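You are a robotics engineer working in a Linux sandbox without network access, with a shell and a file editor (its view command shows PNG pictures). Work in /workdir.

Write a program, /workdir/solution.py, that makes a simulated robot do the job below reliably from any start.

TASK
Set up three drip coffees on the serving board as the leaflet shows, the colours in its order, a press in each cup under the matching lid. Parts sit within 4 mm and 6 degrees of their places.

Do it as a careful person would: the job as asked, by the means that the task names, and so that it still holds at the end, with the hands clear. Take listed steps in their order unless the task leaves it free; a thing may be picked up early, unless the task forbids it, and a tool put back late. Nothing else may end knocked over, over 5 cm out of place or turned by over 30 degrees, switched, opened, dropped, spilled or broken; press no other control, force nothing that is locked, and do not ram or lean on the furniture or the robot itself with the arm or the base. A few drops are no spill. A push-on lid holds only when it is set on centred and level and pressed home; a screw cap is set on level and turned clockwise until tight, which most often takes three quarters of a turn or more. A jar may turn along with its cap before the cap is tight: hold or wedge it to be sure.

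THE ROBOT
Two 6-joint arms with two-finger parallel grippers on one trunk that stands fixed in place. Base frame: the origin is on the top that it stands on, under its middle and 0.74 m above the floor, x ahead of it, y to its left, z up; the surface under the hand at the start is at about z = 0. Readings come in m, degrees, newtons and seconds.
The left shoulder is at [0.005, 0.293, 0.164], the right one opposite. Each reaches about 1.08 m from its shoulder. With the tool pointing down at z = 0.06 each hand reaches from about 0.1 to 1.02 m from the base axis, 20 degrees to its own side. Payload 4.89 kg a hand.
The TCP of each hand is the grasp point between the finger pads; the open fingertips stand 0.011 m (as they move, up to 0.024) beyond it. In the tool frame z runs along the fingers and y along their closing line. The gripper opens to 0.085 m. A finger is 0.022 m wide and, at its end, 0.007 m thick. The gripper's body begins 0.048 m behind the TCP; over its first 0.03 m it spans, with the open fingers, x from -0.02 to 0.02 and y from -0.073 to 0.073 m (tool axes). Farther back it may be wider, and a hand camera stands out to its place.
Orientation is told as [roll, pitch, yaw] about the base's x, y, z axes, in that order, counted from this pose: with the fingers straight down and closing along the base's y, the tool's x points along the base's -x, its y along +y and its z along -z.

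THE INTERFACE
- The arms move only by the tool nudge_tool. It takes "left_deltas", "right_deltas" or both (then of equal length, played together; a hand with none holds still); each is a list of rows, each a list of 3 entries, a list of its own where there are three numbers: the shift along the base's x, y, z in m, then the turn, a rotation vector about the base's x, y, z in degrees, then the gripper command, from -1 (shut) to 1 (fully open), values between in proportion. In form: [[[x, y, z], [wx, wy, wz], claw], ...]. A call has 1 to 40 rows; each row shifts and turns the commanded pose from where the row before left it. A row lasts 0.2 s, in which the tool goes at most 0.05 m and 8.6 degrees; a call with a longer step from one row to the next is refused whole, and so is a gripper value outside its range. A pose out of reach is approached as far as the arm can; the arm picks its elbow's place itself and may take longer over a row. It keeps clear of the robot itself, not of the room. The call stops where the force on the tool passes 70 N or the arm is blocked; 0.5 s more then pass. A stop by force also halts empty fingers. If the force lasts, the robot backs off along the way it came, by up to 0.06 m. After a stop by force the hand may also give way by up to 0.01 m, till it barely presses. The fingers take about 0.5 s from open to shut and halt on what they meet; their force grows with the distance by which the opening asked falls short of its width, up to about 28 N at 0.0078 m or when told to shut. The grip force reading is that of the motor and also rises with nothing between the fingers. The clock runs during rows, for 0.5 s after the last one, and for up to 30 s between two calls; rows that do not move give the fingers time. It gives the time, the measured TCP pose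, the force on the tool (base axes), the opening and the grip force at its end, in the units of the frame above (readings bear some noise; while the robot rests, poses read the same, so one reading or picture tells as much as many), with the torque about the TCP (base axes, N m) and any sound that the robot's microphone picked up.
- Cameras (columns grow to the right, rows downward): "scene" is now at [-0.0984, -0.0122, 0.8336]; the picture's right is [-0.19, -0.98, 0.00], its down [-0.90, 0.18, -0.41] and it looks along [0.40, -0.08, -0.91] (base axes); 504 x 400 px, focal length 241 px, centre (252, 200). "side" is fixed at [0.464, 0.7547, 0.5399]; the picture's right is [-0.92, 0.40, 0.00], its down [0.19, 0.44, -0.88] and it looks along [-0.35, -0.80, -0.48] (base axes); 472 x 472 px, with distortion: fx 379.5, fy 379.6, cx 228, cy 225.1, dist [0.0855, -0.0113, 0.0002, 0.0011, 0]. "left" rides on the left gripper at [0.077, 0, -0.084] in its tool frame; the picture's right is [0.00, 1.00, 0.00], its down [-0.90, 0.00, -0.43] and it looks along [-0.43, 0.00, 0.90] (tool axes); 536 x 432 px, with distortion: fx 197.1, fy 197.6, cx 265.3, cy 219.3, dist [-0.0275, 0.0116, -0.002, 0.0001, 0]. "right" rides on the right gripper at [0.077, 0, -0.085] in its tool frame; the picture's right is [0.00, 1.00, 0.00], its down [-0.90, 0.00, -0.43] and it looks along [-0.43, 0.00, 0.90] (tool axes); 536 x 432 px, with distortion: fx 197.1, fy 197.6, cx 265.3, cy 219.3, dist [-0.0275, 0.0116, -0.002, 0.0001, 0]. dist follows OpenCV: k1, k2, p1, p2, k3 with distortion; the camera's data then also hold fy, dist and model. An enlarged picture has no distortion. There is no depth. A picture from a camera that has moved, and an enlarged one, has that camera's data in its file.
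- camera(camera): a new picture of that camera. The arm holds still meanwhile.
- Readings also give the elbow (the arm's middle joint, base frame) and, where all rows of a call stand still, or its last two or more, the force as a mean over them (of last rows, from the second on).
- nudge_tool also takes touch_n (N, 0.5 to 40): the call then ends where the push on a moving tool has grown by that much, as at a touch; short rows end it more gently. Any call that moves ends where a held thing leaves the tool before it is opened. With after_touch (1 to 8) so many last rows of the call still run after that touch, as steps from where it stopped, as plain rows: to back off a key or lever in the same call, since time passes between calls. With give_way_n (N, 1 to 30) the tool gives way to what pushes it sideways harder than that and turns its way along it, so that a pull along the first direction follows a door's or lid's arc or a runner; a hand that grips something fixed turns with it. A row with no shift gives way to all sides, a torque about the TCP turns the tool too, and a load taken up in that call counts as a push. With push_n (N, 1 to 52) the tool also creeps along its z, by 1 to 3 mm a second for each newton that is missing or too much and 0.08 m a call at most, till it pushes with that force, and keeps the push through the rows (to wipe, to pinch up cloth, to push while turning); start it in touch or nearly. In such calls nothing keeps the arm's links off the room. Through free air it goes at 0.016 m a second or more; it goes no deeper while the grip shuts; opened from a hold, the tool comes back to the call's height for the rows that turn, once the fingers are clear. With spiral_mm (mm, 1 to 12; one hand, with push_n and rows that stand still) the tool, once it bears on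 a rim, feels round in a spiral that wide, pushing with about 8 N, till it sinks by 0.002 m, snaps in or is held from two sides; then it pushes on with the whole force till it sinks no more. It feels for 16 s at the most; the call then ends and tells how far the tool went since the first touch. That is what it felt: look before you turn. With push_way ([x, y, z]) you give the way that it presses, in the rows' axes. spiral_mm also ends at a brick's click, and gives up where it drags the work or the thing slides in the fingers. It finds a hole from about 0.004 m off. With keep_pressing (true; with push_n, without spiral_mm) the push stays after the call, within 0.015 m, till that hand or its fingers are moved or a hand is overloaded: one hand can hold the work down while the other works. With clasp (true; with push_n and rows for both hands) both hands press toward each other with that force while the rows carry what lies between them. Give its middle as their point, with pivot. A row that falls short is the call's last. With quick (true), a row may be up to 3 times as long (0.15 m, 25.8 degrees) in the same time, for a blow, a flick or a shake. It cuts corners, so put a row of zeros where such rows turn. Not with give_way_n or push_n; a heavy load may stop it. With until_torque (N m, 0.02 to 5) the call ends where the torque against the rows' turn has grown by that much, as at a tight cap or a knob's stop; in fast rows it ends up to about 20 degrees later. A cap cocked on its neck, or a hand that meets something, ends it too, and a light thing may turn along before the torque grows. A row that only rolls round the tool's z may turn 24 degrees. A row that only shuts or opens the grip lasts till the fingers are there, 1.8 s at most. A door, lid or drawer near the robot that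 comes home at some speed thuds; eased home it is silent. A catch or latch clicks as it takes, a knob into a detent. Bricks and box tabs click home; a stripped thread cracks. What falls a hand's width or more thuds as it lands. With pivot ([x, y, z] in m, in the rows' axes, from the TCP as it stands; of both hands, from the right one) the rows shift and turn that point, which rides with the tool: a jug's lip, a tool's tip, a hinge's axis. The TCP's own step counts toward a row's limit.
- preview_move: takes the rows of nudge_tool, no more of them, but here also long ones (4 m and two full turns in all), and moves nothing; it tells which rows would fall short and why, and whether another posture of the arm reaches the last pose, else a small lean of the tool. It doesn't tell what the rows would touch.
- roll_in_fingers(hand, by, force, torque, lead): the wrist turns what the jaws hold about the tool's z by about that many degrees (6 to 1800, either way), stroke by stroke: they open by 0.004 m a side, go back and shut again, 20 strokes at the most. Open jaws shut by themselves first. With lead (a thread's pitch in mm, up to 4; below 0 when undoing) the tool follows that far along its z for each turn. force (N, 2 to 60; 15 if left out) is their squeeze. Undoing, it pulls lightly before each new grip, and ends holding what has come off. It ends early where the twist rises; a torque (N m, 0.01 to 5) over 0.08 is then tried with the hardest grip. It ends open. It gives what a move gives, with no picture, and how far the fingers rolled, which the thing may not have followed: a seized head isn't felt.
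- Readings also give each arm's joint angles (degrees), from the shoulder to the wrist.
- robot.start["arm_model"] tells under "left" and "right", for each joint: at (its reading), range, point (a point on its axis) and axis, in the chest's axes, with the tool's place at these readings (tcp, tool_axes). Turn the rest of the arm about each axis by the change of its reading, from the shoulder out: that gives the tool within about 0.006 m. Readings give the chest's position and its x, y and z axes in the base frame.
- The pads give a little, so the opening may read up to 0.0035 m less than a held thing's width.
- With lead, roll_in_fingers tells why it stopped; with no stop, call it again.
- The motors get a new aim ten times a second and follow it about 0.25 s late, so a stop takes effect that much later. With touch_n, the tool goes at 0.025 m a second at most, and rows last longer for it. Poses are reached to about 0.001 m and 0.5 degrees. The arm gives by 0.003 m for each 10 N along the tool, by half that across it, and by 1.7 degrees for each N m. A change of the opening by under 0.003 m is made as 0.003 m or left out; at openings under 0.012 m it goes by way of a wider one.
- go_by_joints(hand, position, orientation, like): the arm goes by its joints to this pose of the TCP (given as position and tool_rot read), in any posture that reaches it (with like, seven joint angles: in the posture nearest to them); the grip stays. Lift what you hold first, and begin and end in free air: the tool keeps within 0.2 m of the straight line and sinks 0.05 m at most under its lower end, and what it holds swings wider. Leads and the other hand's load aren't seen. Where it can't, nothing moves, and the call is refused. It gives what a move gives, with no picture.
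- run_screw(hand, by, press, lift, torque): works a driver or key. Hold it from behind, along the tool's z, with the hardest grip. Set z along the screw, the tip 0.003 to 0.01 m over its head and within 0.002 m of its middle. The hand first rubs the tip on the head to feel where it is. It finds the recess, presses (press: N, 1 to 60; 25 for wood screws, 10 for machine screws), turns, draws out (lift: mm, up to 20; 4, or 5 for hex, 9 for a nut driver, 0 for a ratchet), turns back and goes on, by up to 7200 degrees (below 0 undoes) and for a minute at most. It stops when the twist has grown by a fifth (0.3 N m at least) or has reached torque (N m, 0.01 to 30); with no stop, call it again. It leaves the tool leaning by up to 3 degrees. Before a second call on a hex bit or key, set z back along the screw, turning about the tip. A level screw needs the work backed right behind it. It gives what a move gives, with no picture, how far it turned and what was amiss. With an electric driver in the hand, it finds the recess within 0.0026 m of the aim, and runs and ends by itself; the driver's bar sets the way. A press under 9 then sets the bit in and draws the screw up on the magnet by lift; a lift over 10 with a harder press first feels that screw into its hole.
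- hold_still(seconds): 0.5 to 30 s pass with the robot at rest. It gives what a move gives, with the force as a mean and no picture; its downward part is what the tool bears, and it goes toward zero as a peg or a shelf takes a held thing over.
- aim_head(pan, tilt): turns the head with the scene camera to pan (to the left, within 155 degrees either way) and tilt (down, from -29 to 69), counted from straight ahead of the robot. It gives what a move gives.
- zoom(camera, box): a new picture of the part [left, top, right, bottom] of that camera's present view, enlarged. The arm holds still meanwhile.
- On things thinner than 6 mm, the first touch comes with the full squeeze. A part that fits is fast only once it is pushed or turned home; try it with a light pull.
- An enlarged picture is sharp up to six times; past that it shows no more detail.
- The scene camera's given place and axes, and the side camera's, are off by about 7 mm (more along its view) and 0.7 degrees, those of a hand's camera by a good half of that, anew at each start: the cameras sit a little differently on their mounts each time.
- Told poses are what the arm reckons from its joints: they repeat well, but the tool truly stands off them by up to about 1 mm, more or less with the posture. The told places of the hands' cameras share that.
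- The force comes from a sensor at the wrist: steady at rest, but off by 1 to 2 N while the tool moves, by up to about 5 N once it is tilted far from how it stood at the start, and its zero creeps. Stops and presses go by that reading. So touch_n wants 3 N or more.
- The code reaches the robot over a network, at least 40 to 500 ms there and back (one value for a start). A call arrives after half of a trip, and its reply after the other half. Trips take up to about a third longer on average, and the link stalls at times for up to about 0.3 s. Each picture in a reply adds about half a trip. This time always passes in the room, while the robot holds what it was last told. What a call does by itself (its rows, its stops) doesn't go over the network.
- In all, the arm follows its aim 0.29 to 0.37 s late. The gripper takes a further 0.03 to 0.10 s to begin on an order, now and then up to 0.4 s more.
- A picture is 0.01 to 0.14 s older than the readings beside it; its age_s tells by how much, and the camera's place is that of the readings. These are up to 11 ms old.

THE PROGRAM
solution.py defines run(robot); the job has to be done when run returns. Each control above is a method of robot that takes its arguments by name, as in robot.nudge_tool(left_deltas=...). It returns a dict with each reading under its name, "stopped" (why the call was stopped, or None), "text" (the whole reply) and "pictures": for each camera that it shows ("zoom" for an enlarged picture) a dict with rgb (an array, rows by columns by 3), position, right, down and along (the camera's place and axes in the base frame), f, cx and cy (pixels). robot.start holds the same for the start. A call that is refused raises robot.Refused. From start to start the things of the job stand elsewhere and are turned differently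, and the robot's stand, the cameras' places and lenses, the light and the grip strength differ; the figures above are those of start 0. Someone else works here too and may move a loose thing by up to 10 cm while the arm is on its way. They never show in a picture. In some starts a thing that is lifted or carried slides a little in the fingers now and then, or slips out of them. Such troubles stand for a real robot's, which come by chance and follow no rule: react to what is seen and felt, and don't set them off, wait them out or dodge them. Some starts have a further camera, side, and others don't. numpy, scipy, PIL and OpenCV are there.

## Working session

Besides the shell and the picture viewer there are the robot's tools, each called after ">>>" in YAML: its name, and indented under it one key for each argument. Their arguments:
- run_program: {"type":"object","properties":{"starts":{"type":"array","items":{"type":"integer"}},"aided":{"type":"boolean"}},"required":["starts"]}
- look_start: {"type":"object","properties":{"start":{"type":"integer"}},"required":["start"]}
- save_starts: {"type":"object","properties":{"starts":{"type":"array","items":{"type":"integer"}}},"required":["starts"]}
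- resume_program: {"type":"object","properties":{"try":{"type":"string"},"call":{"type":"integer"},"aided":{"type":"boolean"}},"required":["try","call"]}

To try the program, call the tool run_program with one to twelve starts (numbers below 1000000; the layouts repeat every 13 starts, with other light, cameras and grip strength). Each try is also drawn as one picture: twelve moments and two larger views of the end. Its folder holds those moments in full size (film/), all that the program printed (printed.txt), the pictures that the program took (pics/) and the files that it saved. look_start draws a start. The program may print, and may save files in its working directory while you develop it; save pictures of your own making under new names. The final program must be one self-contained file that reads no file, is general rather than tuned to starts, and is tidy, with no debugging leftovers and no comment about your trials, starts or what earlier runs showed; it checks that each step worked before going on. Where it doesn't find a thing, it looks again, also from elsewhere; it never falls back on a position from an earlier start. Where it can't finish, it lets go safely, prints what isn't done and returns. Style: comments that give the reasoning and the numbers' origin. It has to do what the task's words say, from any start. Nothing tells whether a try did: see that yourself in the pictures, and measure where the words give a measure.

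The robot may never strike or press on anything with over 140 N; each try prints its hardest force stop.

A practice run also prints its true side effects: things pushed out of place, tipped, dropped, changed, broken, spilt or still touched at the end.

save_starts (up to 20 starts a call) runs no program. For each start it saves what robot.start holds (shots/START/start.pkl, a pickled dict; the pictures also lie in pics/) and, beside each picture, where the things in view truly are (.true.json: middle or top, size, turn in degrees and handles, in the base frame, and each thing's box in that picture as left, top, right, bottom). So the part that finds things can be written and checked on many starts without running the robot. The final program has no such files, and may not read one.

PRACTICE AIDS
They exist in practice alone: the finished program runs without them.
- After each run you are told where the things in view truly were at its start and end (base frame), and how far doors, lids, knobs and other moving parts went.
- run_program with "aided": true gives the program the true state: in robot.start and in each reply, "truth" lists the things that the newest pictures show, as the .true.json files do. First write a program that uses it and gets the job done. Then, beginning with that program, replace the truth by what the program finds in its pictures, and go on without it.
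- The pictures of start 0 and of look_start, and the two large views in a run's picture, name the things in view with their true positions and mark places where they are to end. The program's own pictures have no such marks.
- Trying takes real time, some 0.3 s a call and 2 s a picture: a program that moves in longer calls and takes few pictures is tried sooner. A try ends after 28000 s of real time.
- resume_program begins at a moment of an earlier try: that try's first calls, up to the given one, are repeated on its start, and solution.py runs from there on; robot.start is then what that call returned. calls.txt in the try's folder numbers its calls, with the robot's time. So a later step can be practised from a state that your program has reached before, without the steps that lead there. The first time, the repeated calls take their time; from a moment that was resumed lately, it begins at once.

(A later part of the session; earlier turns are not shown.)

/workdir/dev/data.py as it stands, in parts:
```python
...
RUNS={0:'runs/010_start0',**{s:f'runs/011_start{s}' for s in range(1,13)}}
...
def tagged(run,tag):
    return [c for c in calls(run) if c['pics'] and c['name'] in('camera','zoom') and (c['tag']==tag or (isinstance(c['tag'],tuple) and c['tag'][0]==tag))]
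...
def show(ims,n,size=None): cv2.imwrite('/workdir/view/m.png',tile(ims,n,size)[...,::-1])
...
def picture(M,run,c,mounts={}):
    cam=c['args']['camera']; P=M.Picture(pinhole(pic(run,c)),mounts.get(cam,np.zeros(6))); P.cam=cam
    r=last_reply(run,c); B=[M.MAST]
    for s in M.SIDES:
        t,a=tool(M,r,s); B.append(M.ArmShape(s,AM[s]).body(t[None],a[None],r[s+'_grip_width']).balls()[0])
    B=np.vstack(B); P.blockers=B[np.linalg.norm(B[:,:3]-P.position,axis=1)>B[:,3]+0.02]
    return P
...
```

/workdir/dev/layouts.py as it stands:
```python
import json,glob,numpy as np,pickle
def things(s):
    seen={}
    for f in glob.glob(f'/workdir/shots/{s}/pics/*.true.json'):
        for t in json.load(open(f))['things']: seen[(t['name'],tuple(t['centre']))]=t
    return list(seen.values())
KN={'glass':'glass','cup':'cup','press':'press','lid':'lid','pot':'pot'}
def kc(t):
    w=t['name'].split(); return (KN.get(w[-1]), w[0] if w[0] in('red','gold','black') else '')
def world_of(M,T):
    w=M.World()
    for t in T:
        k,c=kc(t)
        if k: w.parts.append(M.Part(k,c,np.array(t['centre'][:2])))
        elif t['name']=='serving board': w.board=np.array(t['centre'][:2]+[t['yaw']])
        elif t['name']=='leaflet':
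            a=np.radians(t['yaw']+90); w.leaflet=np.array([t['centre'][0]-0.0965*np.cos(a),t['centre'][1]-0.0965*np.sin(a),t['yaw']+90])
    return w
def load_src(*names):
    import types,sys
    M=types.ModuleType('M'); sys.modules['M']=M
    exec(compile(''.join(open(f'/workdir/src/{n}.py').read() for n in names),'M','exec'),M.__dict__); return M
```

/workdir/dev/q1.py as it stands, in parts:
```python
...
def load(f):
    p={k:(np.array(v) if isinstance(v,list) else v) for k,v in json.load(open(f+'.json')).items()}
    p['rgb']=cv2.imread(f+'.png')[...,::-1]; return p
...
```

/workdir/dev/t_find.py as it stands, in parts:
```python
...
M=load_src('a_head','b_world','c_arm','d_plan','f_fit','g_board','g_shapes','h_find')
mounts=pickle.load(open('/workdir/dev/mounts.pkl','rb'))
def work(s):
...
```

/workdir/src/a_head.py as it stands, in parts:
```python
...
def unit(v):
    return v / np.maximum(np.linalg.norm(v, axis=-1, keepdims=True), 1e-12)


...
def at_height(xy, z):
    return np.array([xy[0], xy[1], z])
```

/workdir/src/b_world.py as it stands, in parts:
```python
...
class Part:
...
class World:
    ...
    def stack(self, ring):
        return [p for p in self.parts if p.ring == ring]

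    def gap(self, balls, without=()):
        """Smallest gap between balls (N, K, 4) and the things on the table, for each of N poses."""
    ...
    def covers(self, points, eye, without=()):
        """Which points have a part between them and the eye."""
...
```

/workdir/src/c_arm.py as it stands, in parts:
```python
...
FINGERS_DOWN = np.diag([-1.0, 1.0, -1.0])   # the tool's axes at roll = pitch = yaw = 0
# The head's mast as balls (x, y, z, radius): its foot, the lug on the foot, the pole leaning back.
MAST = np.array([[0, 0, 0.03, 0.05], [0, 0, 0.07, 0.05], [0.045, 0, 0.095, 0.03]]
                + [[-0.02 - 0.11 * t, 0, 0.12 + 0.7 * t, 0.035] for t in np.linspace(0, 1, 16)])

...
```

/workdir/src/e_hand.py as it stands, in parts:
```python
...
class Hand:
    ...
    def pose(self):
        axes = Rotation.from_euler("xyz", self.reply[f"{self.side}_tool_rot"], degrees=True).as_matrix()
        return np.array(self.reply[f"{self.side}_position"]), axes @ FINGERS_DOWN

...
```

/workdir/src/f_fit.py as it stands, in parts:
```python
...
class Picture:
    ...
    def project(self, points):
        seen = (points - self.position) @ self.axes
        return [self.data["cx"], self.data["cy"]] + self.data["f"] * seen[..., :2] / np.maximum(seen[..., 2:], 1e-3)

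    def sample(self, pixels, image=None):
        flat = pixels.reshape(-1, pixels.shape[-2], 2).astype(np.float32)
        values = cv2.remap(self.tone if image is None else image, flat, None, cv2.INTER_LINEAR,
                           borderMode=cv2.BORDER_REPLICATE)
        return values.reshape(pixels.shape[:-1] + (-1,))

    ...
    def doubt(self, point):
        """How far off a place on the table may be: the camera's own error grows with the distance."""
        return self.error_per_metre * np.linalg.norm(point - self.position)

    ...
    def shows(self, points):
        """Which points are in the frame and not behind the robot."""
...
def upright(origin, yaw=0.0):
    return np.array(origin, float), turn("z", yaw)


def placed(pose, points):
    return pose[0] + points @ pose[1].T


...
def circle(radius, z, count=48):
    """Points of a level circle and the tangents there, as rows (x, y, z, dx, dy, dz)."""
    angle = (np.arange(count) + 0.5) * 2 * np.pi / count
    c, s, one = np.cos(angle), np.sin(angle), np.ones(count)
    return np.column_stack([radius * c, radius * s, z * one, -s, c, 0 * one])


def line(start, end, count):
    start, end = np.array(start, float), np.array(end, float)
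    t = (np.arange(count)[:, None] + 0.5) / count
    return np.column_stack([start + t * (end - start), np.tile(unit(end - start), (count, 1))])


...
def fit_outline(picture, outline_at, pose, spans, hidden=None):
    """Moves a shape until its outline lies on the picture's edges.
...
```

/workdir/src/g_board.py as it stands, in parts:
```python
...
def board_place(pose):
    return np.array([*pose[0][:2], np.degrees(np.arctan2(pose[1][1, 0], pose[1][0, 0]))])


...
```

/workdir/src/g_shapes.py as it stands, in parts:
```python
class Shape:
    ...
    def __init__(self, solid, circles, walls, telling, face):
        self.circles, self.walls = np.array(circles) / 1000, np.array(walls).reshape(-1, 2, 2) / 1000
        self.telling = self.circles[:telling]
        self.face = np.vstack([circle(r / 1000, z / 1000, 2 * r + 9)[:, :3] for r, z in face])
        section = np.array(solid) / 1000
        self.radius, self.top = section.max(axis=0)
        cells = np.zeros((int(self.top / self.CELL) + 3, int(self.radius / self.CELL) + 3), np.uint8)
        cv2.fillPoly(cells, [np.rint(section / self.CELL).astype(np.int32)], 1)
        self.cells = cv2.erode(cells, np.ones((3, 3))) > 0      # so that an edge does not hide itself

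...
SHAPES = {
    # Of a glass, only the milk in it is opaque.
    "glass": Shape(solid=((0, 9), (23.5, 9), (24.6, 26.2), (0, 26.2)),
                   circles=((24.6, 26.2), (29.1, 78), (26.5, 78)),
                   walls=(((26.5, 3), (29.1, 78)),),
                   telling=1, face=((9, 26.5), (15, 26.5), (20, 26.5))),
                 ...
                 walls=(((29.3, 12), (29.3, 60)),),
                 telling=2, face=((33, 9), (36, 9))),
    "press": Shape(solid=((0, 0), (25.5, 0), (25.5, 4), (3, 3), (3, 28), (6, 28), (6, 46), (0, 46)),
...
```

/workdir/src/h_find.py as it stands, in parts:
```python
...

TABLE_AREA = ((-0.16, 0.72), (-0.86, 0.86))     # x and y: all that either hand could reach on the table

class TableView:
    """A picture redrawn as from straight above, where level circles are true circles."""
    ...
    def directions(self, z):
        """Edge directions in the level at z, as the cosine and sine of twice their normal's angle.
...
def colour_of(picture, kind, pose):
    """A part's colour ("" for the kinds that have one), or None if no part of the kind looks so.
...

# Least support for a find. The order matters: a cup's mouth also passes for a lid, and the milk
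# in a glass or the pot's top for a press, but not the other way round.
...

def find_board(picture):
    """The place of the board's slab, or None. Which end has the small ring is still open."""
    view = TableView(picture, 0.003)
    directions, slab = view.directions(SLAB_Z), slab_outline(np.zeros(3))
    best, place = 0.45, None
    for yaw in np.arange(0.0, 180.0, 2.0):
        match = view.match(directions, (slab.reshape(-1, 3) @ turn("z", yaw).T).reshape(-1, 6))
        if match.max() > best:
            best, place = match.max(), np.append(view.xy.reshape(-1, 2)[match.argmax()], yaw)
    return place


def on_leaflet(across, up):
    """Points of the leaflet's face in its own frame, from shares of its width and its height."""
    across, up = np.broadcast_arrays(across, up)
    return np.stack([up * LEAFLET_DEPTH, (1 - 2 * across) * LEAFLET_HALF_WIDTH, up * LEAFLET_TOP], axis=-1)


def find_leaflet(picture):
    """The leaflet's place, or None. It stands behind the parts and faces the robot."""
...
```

View /workdir/view/m.png

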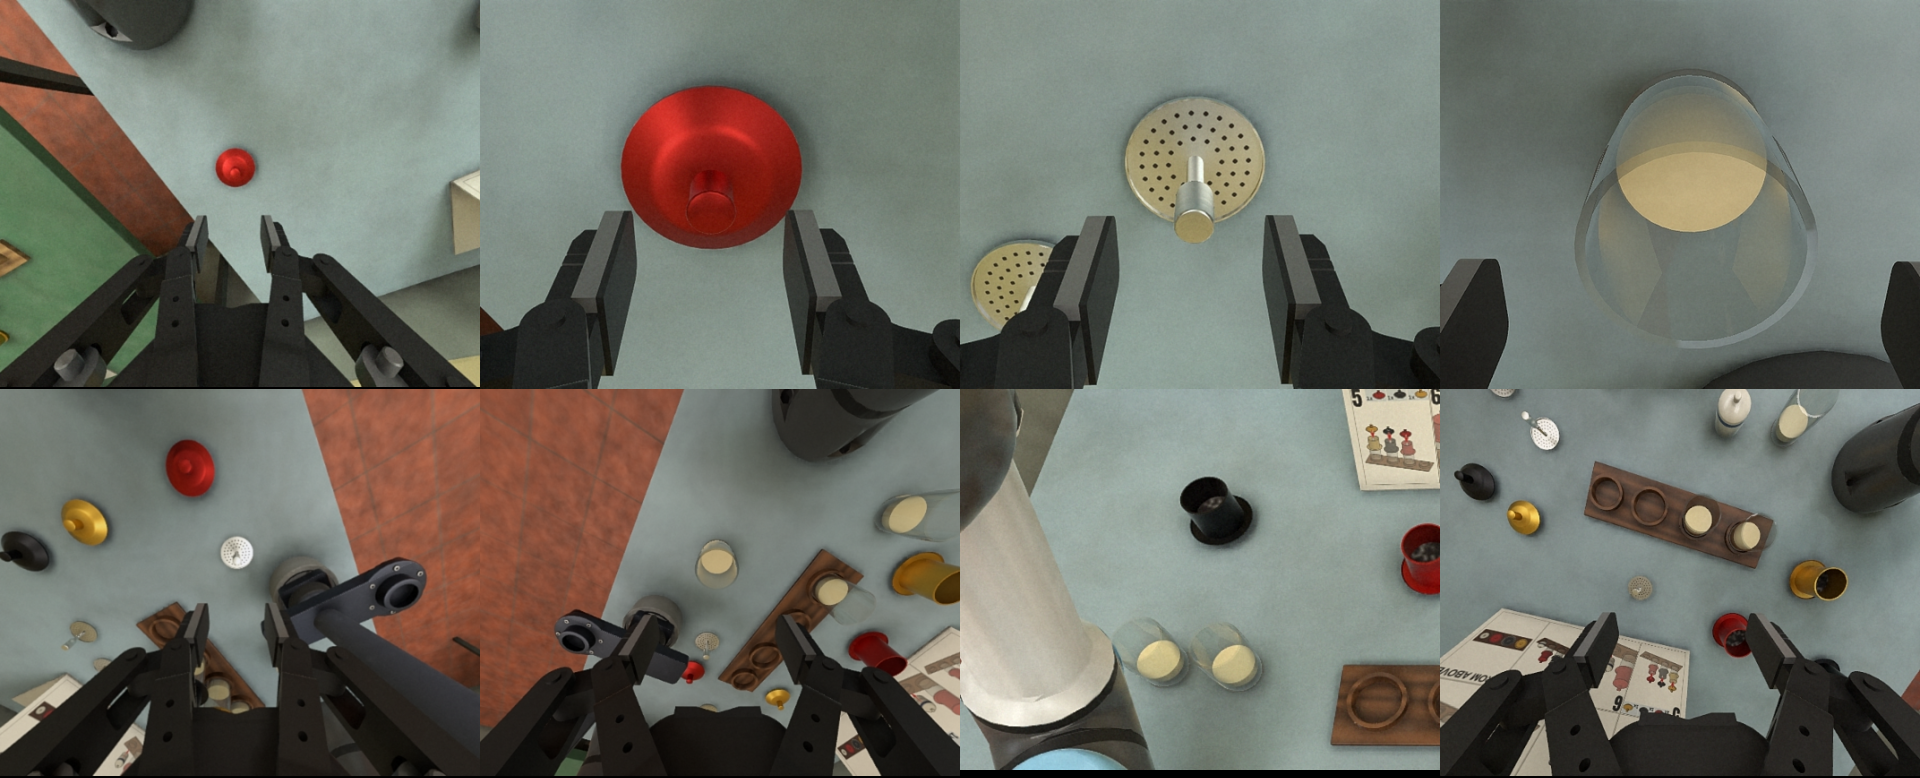

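```bash
cd /workdir && python3 - <<'EOF'
s=open('src/h_find.py').read()
i=s.index('# Least support for a find'); j=s.index('def find_board')
s=s[:i]+'''# Least support for a find, and a head start where two kinds fit in one spot: a cup's mouth also
# passes for a lid, and milk or the pot's top for a press, far better than the other way round.
LEAST_SUPPORT = {"cup": 0.5, "glass": 0.42, "pot": 0.42, "lid": 0.5, "press": 0.5}
HEAD_START = {"cup": 0.25, "glass": 0.2, "pot": 0.2, "lid": 0.0, "press": 0.0}


def find_parts(picture, world):
    """The loose parts that stand upright in clear view."""
    view = TableView(picture, 0.0015)
    seen = World([p for p in world.parts if p.ring is not None], world.board, world.leaflet)

    def is_free(kind, xy):
        face = SHAPES[kind].face + at_height(xy, 0)
        return seen.gap(np.array([[[*xy, 0.012, 0.0]]]))[0] > 0.005 and seen.covers(face, picture.position).mean() < 0.4

    fits = []
    for kind, shape in SHAPES.items():
        match = np.mean([view.match(view.directions(z), circle(r, z, 120)) for r, z in shape.telling], axis=0)
        peaks = (match == ndimage.maximum_filter(match, 15)) & (match > (0.3 if kind == "cup" else 0.45))
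        for xy in view.xy[peaks][np.argsort(-match[peaks])[:15]]:
            if is_free(kind, xy):
                fit = fit_outline(picture, shape.outline, upright(at_height(xy, 0)), (0.004, 0.004, 0, 0, 0, 0),
                                  lambda points: seen.covers(points, picture.position))
                colour = colour_of(picture, kind, fit.pose)
                if fit.support > LEAST_SUPPORT[kind] and fit.share_seen > 0.35 and colour is not None:
                    fits.append((fit.support + HEAD_START[kind], kind, colour, fit))
    found = []
    for _, kind, colour, fit in sorted(fits, key=lambda entry: -entry[0]):
        if is_free(kind, fit.xy):
            # A part that is half cut off is not sure enough to count, but it does take up its spot.
            seen.parts.append(Part(kind, colour, fit.xy, doubt=picture.doubt(fit.pose[0])))
            if fit.share_seen > 0.7:
                found.append(seen.parts[-1])
    return found


'''+s[j:]
s=s.replace("((-0.16, 0.72)","((-0.08, 0.72)")
open('src/h_find.py','w').write(s)
s=open('src/g_shapes.py').read()
s=s.replace("circle(r / 1000, z / 1000, 2 * r + 9)[:, :3] for r, z in face","circle(r / 1000, z / 1000, 40 if z < 60 else 12)[:, :3] for r, z in face")
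s=s.replace("face=((33, 9), (36, 9))","face=((33, 9), (36, 9), (28.8, 64.2))")
open('src/g_shapes.py','w').write(s)
s=open('src/c_arm.py').read()
s=s.replace('''# The head's mast as balls (x, y, z, radius): its foot, the lug on the foot, the pole leaning back.
MAST = np.array([[0, 0, 0.03, 0.05], [0, 0, 0.07, 0.05], [0.045, 0, 0.095, 0.03]]
''','''# The head's mast as balls (x, y, z, radius): its foot, the bracket across it, the pole leaning back.
MAST = np.array([[0, 0, 0.03, 0.05], [0, 0, 0.07, 0.05]] + [[x, 0, 0.095, 0.03] for x in (0.045, -0.05, -0.08, -0.11)]
''')
open('src/c_arm.py','w').write(s)
s=open('dev/data.py').read()
s=s.replace("B=[M.MAST]","B=[M.MAST+[0,0,0,0.01]]")
open('dev/data.py','w').write(s)
EOF
export OMP_NUM_THREADS=1 OPENBLAS_NUM_THREADS=1; python3 dev/t_find.py
cat > dev/t_bl.py <<'EOF'
import sys,time; sys.path.insert(0,'/workdir/dev')
from data import *
from layouts import things,world_of
np.set_printoptions(precision=3,suppress=True,linewidth=200)
M=load_src('a_head','b_world','c_arm','d_plan','f_fit','g_board','g_shapes','h_find')
ims=[]
for s,r in RUNS.items():
    if s==6: continue
    w=world_of(M,things(s)); P=picture(M,r,tagged(r,'scene')[0]); t0=time.time(); b=M.find_board(P); t1=time.time(); L=M.find_leaflet(P); t2=time.time()
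    print(s,'board',None if b is None else (b-w.board),'leaflet',L and M.board_place(L)-w.leaflet,L and L[0][2].round(3),round(t1-t0,1),round(t2-t1,1))
    Q=picture(M,r,tagged(r,'leaflet')[0]); L=M.find_leaflet(Q); print('      zoomed',L and M.board_place(L)-w.leaflet,L and L[0][2].round(3))
    a,u=np.meshgrid(np.linspace(0.5,1,420),np.linspace(0.5,0,326)); ims.append(Q.sample(Q.project(M.placed(L,M.on_leaflet(a,u))),Q.rgb))
show(ims,4)
EOF
python3 dev/t_bl.py
```

```text
986
FALSE 1 13 scene glass [ 0.304 -0.245] near press
FALSE 10 151 right pot [ 0.043 -0.117] near press
miss 1 194 right press px 0.3 cos 0.90 sup 0.41 ''
miss 1 210 right red lid px 1.6 cos 0.89 sup 0.51 'red'
miss 1 276 right red lid px 0.3 cos 0.89 sup 0.40 'red'
miss 7 14 scene glass px 1.2 cos 0.87 sup 0.50 ''
miss 9 75 right glass px 0.3 cos 0.93 sup 0.37 ''
0 board [ -0.014   0.003 181.   ] leaflet [-0.042  0.004 -0.394] -0.006 1.1 0.5
      zoomed [-0.01   0.003 -0.045] -0.001
1 board [ 0.001 -0.013  0.   ] leaflet [-0.027 -0.014  1.205] 0.004 1.1 0.5
      zoomed [-0.012 -0.018  0.721] -0.01
2 board [ -0.008   0.    181.   ] leaflet [-0.013  0.001  0.596] 0.002 1.1 0.5
      zoomed [-0.014 -0.001  0.784] 0.001
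3 board [  0.001  -0.009 180.   ] leaflet [-0.027 -0.01   0.187] -0.008 1.1 0.4
      zoomed [ 0.006 -0.009  0.263] -0.003
4 board [ 0.007 -0.003  0.   ] leaflet [-0.017 -0.005  0.818] -0.008 1.0 0.4
      zoomed [ 0.013 -0.01   0.141] -0.003
5 board [  0.011  -0.003 179.   ] leaflet [-0.019 -0.008  0.668] 0.003 1.0 0.4
      zoomed [ 0.004 -0.012  0.429] -0.016
7 board [-0.007 -0.015  1.   ] leaflet [-0.041 -0.018  0.654] -0.004 1.0 0.4
      zoomed [-0.02  -0.019  1.015] -0.022
8 board [  0.      0.002 181.   ] leaflet [-0.028  0.002 -0.257] -0.001 1.0 0.4
      zoomed [-0.014  0.004 -0.053] -0.015
9 board [  0.     -0.005 179.   ] leaflet [-0.027 -0.009  0.172] -0.007 1.0 0.4
      zoomed [-0.015 -0.006  0.283] -0.02
10 board [  0.008   0.005 181.   ] leaflet [-0.004  0.004 -0.301] -0.004 1.0 0.4
      zoomed [0.009 0.009 0.175] -0.014
11 board [  0.006  -0.003 180.   ] leaflet [-0.015 -0.003 -0.069] -0.011 1.0 0.4
      zoomed [-0.001 -0.005  0.025] -0.024
12 board [ -0.01   -0.004 181.   ] leaflet [-0.038 -0.006  0.651] -0.003 1.0 0.4
      zoomed [-0.006 -0.008 -0.121] 0.001
```

View /workdir/view/m.png

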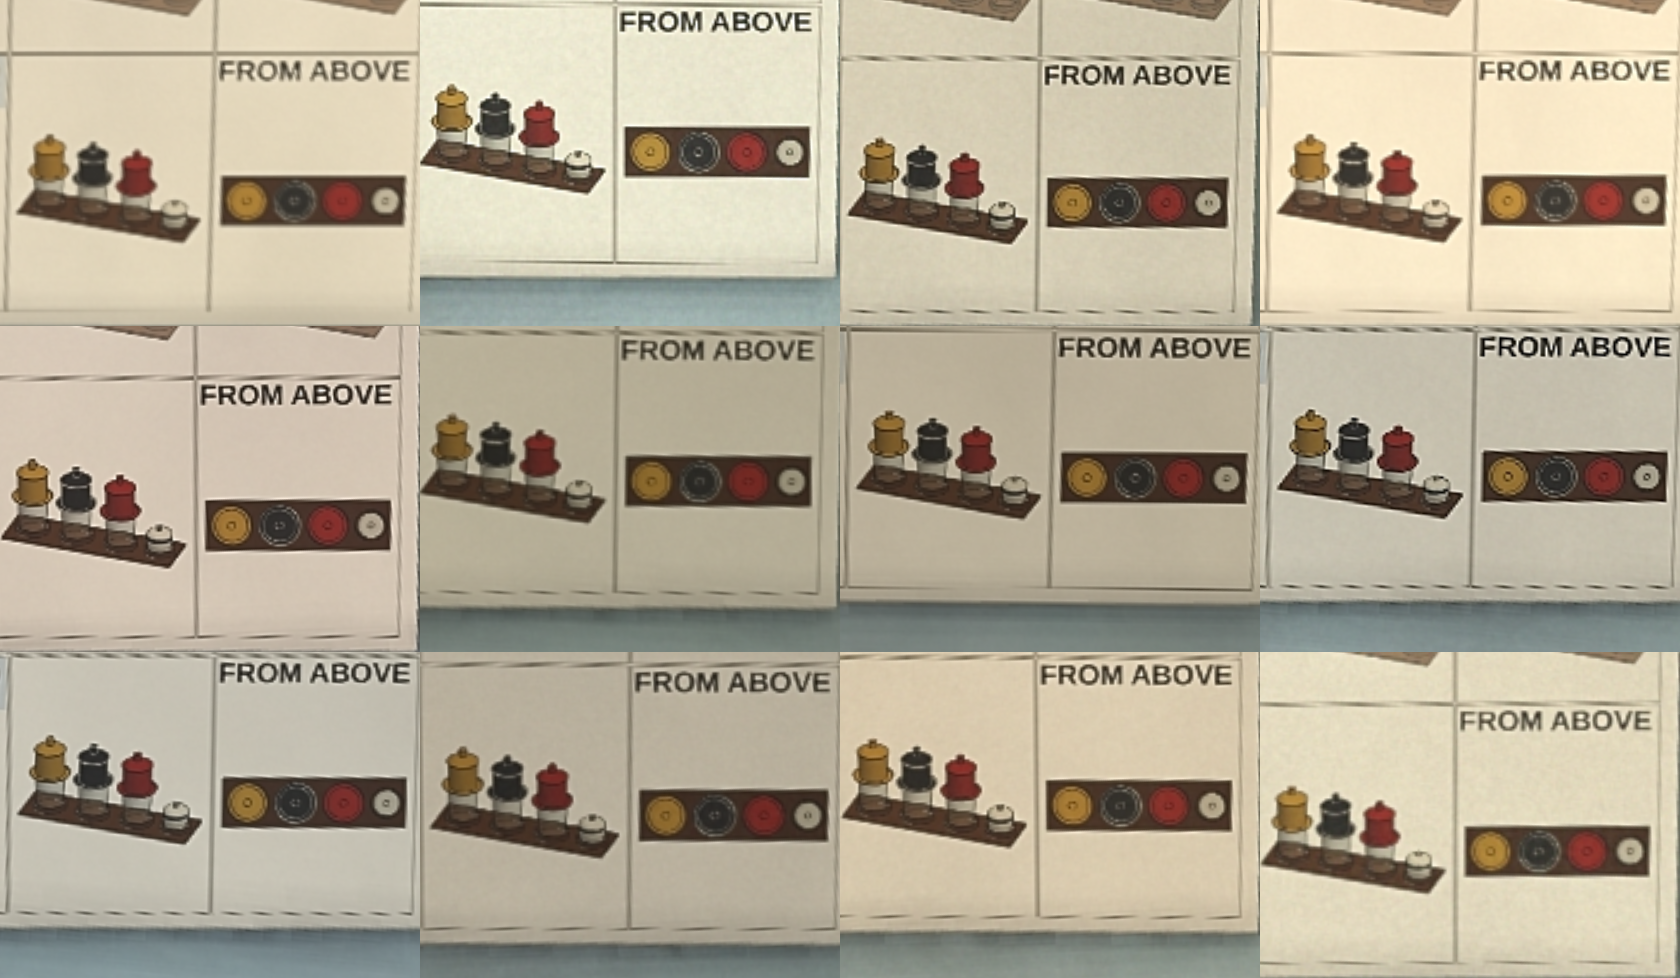

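```bash
cd /workdir && cat > dev/t_leaf.py <<'EOF'
import sys,time; sys.path.insert(0,'/workdir/dev')
from data import *
from layouts import things,world_of
np.set_printoptions(precision=3,suppress=True,linewidth=200)
M=load_src('a_head','b_world','c_arm','d_plan','f_fit','g_board','g_shapes','h_find')
res={}
for s,r in RUNS.items():
    if s in(6,2): continue
    w=world_of(M,things(s)); Q=picture(M,r,tagged(r,'leaflet')[0])
    for d in np.arange(0.11,0.181,0.01):
        for L in (0.29,0.297,0.305):
            M.LEAFLET_DEPTH=d; M.LEAFLET_TOP=np.sqrt(L*L-d*d)
            c=M.on_leaflet([0.,0,1,1],[0.,1,1,0]); o=np.vstack([M.line(c[k-1],c[k],50) for k in range(4)])
            f=M.fit_outline(Q,lambda e:o,M.upright(M.at_height(w.leaflet,0),w.leaflet[2]),(0.03,0.025,0.025,0,0,0))
            f=M.fit_outline(Q,lambda e:o,f.pose,(0.005,0.005,0.005,0,0,0.03))
            res.setdefault((round(d,3),L),[]).append([f.support,*(f.pose[0]-M.at_height(w.leaflet,0))])
for k,v in sorted(res.items(),key=lambda kv:-np.mean(kv[1],0)[0])[:6]: print(k,np.mean(v,0),np.std(v,0))
EOF
python3 dev/t_leaf.py
```

```text
(np.float64(0.16), 0.305) [ 0.86   0.007 -0.009 -0.003] [0.019 0.009 0.009 0.01 ]
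(np.float64(0.14), 0.305) [ 0.85   0.004 -0.006  0.002] [0.029 0.006 0.007 0.008]
(np.float64(0.15), 0.29) [ 0.846  0.004 -0.006  0.009] [0.063 0.01  0.008 0.017]
(np.float64(0.16), 0.297) [ 0.838 -0.004 -0.007  0.014] [0.036 0.01  0.006 0.006]
(np.float64(0.15), 0.305) [ 0.829  0.005 -0.006 -0.001] [0.014 0.011 0.008 0.006]
(np.float64(0.15), 0.297) [ 0.82   0.003 -0.006  0.01 ] [0.045 0.012 0.007 0.008]
```

```bash
cd /workdir && cat > dev/t_leaf.py <<'EOF'
import sys,time; sys.path.insert(0,'/workdir/dev')
from data import *
from layouts import things,world_of
np.set_printoptions(precision=3,suppress=True,linewidth=200)
M=load_src('a_head','b_world','c_arm','d_plan','f_fit','g_board','g_shapes','h_find')
mounts=pickle.load(open('/workdir/dev/mounts.pkl','rb'))
X=np.arange(-0.03,0.22,0.001); Z=np.arange(-0.01,0.29,0.001); side=np.zeros((len(Z),len(X))); n1=side+1e-3; edge=side.copy(); n2=side+1e-3
for s,r in RUNS.items():
    if s in(6,2): continue
    w=world_of(M,things(s)); L=M.upright(M.at_height(w.leaflet,0),w.leaflet[2])
    Ps=[picture(M,r,c,mounts[s]) for c in tagged(r,'calib')+tagged(r,'hover')[:6] if c['args']['camera']=='left']
    G=np.stack(np.meshgrid(X,[0.],Z,indexing='ij'),-1)[:,0].transpose(1,0,2)
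    for P in Ps:
        for ys,d,acc,n in (((-0.21,0.21),M.unit(np.array([.15,0,.26])),side,n1),((-0.18,-0.1,0,0.1,0.18),np.array([0,1.,0]),edge,n2)):
            for y in ys:
                W=M.placed(L,G+[0,y,0]); ok=P.shows(W[::4,::4].reshape(-1,3)).reshape(W[::4,::4].shape[:2]).repeat(4,0).repeat(4,1)[:len(Z),:len(X)]
                if not ok.any(): continue
                p=P.project(W); T=M.unit(P.project(M.placed(L,G+[0,y,0]+1e-4*d))-p); N=T[...,::-1]*[1,-1]
                g=np.maximum(np.linalg.norm(P.sample(p+N)-P.sample(p-N),axis=-1)-2*np.linalg.norm(P.sample(p+T)-P.sample(p-T),axis=-1),0)
                acc+=ok*g/(g+0.03); n+=ok
ims=[]
for a in (side/(n1+5),edge/(n2+5)):
    im=cv2.applyColorMap(cv2.resize(np.uint8(255*a/a.max())[::-1],None,fx=2,fy=2),cv2.COLORMAP_TURBO)[...,::-1].copy()
    for z in range(0,290,50): y=int((Z[-1]-z/1000)*2000); cv2.line(im,(0,y),(20,y),(255,255,255)); cv2.putText(im,str(z),(22,y+4),0,0.4,(255,255,255))
    for q in range(0,220,50): x=int((q/1000-X[0])*2000); cv2.line(im,(x,0),(x,15),(255,255,255))
    ims.append(im)
a=M.ndimage.gaussian_filter(side/(n1+5),1.5); print([(round(Z[i],3).item(),round(X[a[i].argmax()],3).item()) for i in range(20,280,30)])
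show(ims,2)
EOF
python3 dev/t_leaf.py
```

```text
[(0.01, 0.004), (0.04, 0.02), (0.07, 0.037), (0.1, 0.054), (0.13, 0.073), (0.16, 0.089), (0.19, 0.018), (0.22, 0.032), (0.25, -0.029)]
```

View /workdir/view/m.png

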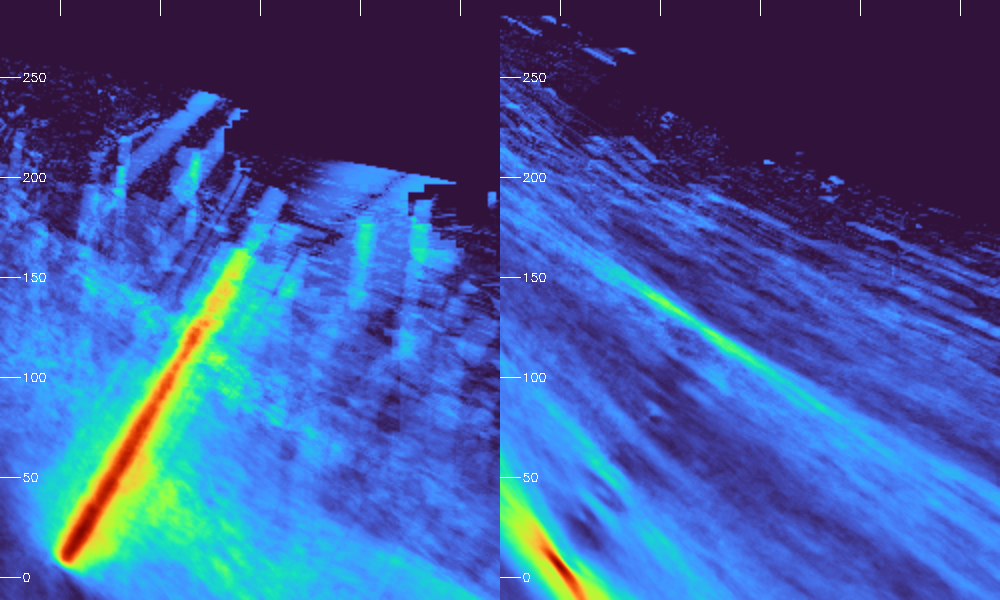

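```bash
cd /workdir && ls -la . src dev && wc -l src/*.py && cat src/a_head.py src/b_world.py
```

```text
.:
total 76
drwxr-xr-x  9 agent agent  4096 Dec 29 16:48 .
drwxr-xr-x 22 root  root   4096 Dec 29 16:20 ..
drwxr-xr-x  2 agent agent  4096 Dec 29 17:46 dev
drwxr-xr-x  2 agent agent  4096 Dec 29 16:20 pics
drwxr-xr-x 33 agent agent  4096 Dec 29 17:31 runs
drwxr-xr-x 15 agent agent  4096 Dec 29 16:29 shots
-rw-r--r--  1 agent agent 40642 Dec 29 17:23 solution.py
drwxr-xr-x  2 agent agent  4096 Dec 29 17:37 src
drwxr-xr-x  3 agent agent  4096 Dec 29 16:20 start0
drwxr-xr-x  2 agent agent  4096 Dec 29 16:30 view

dev:
total 4936
drwxr-xr-x 2 agent agent    4096 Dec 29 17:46 .
drwxr-xr-x 9 agent agent    4096 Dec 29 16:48 ..
-rw-r--r-- 1 agent agent   10173 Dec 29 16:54 aided_job.py
-rw-r--r-- 1 agent agent 4946586 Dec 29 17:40 cand.pkl
-rw-r--r-- 1 agent agent    3323 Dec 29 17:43 data.py
-rw-r--r-- 1 agent agent    1786 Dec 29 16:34 exp_base.py
-rw-r--r-- 1 agent agent    1739 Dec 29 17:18 exp_shoulder.py
-rw-r--r-- 1 agent agent    3023 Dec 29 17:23 exp_shoulder2.py
-rw-r--r-- 1 agent agent    1033 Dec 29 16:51 layouts.py
-rw-r--r-- 1 agent agent     466 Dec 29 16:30 mont.py
-rw-r--r-- 1 agent agent    1837 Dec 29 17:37 mounts.pkl
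-rw-r--r-- 1 agent agent     917 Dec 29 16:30 overview.py
-rw-r--r-- 1 agent agent     937 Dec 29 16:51 plan_test.py
-rw-r--r-- 1 agent agent     487 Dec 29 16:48 probe_an.py
-rw-r--r-- 1 agent agent    1261 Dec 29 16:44 q1.py
-rw-r--r-- 1 agent agent     903 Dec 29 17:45 t_bl.py
-rw-r--r-- 1 agent agent    2381 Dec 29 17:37 t_board.py
-rw-r--r-- 1 agent agent     824 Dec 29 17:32 t_calib.py
-rw-r--r-- 1 agent agent    1660 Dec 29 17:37 t_cand.py
-rw-r--r-- 1 agent agent    1648 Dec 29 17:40 t_cand2.py
-rw-r--r-- 1 agent agent    1958 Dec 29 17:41 t_find.py
-rw-r--r-- 1 agent agent    2004 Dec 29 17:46 t_leaf.py
-rw-r--r-- 1 agent agent     936 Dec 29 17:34 t_over.py
-rw-r--r-- 1 agent agent    2301 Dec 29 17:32 t_prof.py
-rw-r--r-- 1 agent agent    2619 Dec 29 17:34 t_prof2.py

src:
total 80
drwxr-xr-x 2 agent agent 4096 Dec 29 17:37 .
drwxr-xr-x 9 agent agent 4096 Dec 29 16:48 ..
-rw-r--r-- 1 agent agent 1522 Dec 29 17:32 a_head.py
-rw-r--r-- 1 agent agent 4762 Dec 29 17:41 b_world.py
-rw-r--r-- 1 agent agent 6841 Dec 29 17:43 c_arm.py
-rw-r--r-- 1 agent agent 9256 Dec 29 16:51 d_plan.py
-rw-r--r-- 1 agent agent 5926 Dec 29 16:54 e_hand.py
-rw-r--r-- 1 agent agent 9004 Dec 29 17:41 f_fit.py
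-rw-r--r-- 1 agent agent 2782 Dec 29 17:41 g_board.py
-rw-r--r-- 1 agent agent 4249 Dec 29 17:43 g_shapes.py
-rw-r--r-- 1 agent agent 8025 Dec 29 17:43 h_find.py
   44 src/a_head.py
  102 src/b_world.py
  121 src/c_arm.py
  175 src/d_plan.py
  122 src/e_hand.py
  187 src/f_fit.py
   61 src/g_board.py
   70 src/g_shapes.py
  144 src/h_find.py
 1026 total
"""Set up three drip coffees (phin filters) on the serving board, as the leaflet shows.

The leaflet's steps are: a glass into each large ring, a cup onto each glass in the drawn order
of colours, a press into each cup, the matching lid onto each cup, the sugar pot into the small ring.

Outline
  1. The head camera surveys the table and reads the colour order off the leaflet.
  2. Each hand camera's mounting error is measured on the board, whose shape is known.
  3. Each part is moved by the hand and the hand posture that leave the most room. It is looked at
     again just before the grasp, measured in the fingers, lowered by touch and looked at once more.

Lengths are in metres and angles in degrees unless a name says otherwise. The sizes of the parts,
the board and the gripper were measured in enlarged pictures.
"""
import itertools
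from dataclasses import dataclass, field

import cv2
import numpy as np
from scipy import ndimage
from scipy.optimize import least_squares
from scipy.spatial.transform import Rotation

UP = np.array([0.0, 0.0, 1.0])
SIDES = ("left", "right")
COLOURS = ("red", "gold", "black")


def turn(axis, degrees):
    """Rotation matrix (or a stack of them) about one of the base's axes."""
    return Rotation.from_euler(axis, degrees, degrees=True).as_matrix()


def unit(v):
    return v / np.maximum(np.linalg.norm(v, axis=-1, keepdims=True), 1e-12)


def wrap(degrees):
    return (degrees + 180.0) % 360.0 - 180.0


def at_height(xy, z):
    return np.array([xy[0], xy[1], z])


# ---------------------------------------------------------------------------------------------
# The parts, the board and the leaflet
# ---------------------------------------------------------------------------------------------

@dataclass(frozen=True)
class Kind:
    """A kind of part. All are round; heights count from the part's foot."""
    height: float
    blocks: tuple       # upright cylinders (radius, top) that enclose it
    width: float        # the opening that is read when it is held
    tip_z: float        # where the fingertips are when it is held
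    open_to_take: float
    open_to_leave: float
    seat_z: float       # height of its foot above the table in the finished set
    entry: float        # how far above that it first meets its seat's rim


KINDS = {
    "glass": Kind(0.078, ((0.0295, 0.078),), 0.058, 0.049, 0.082, 0.072, 0.008, 0.012),
    "cup": Kind(0.064, ((0.040, 0.011), (0.030, 0.064)), 0.0585, 0.036, 0.082, 0.072, 0.079, 0.006),
    # The fingers open only a little inside the cup, whose bore is 55 mm.
    "press": Kind(0.046, ((0.0255, 0.004), (0.006, 0.046)), 0.0117, 0.030, 0.040, 0.021, 0.104, 0.040),
    "lid": Kind(0.037, ((0.0315, 0.012), (0.02, 0.02), (0.008, 0.037)), 0.014, 0.0235, 0.042, 0.030, 0.136, 0.007),
    "pot": Kind(0.061, ((0.026, 0.052), (0.007, 0.061)), 0.0515, 0.025, 0.076, 0.064, 0.008, 0.012),
}

BOARD_HALF = (0.18, 0.05)
SLAB_Z, RING_Z = 0.0065, 0.020
# Each ring's place along the board, inner and outer radius. The board's axis points to the small one.
RINGS = ((-0.130, 0.0294, 0.0345), (-0.036, 0.0294, 0.0345), (0.058, 0.0294, 0.0345), (0.142, 0.0256, 0.031))
LEAFLET_HALF_WIDTH, LEAFLET_DEPTH, LEAFLET_TOP = 0.21, 0.19, 0.265


@dataclass(eq=False)
class Part:
    kind: str
    colour: str         # "" for the kinds that come in one colour
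    xy: np.ndarray
    z: float = 0.0
    ring: int = None    # which ring it has been set over; None while it is loose
    doubt: float = 0.0  # how far xy may be off

    @property
    def spec(self):
        return KINDS[self.kind]

    @property
    def name(self):
        return f"{self.colour} {self.kind}".strip()


@dataclass
class World:
    parts: list = field(default_factory=list)
    board: np.ndarray = None      # x, y of its middle, and its yaw
    leaflet: np.ndarray = None    # x, y of the middle of its lower edge, and the yaw it leans back to

    def ring_xy(self, ring):
        return self.board[:2] + RINGS[ring][0] * turn("z", self.board[2])[:2, 0]

    def loose(self):
        return [p for p in self.parts if p.ring is None]

    def stack(self, ring):
        return [p for p in self.parts if p.ring == ring]

    def gap(self, balls, without=()):
        """Smallest gap between balls (N, K, 4) and the things on the table, for each of N poses."""
        x, y, z, r = np.moveaxis(balls, 2, 0)
        blocks = [(*p.xy, radius, p.z + top) for p in self.parts if p not in without
                  for radius, top in p.spec.blocks]
        gaps = [z - r]
        for bx, by, radius, top in blocks:
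            gaps.append(np.hypot(np.maximum(np.hypot(x - bx, y - by) - radius, 0), np.maximum(z - top, 0)) - r)
        if self.board is not None:
            along, across = self.local(self.board, x, y)
            gaps.append(np.max([np.abs(along) - BOARD_HALF[0], np.abs(across) - BOARD_HALF[1], z - RING_Z], 0) - r)
        if self.leaflet is not None:
            behind, across = self.local(self.leaflet, x, y)
            before_face = (z * LEAFLET_DEPTH - behind * LEAFLET_TOP) / np.hypot(LEAFLET_DEPTH, LEAFLET_TOP)
            # Its place is known only from the head camera, hence the extra 10 mm.
            gaps.append(np.max([before_face, np.abs(across) - LEAFLET_HALF_WIDTH, z - LEAFLET_TOP], 0) - r - 0.01)
        return np.min(gaps, axis=(0, 2))

    def covers(self, points, eye, without=()):
        """Which points have a part between them and the eye."""
        slope = (eye - points)[:, :2] / np.maximum(eye[2] - points[:, 2:], 1e-3)
        covered = np.zeros(len(points), bool)
        for part in self.parts:
            for radius, top in part.spec.blocks if part not in without else ():
                low, high = np.maximum(part.z - points[:, 2], 0), part.z + top - points[:, 2]
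                apart = part.xy - points[:, :2]
                rise = np.clip((apart * slope).sum(axis=1) / ((slope ** 2).sum(axis=1) + 1e-9), low, high)
                covered |= (high > 0) & (np.linalg.norm(apart - rise[:, None] * slope, axis=1) < radius)
        return covered

    @staticmethod
    def local(pose, x, y):
        c, s = np.cos(np.radians(pose[2])), np.sin(np.radians(pose[2]))
        return (x - pose[0]) * c + (y - pose[1]) * s, (y - pose[1]) * c - (x - pose[0]) * s
```

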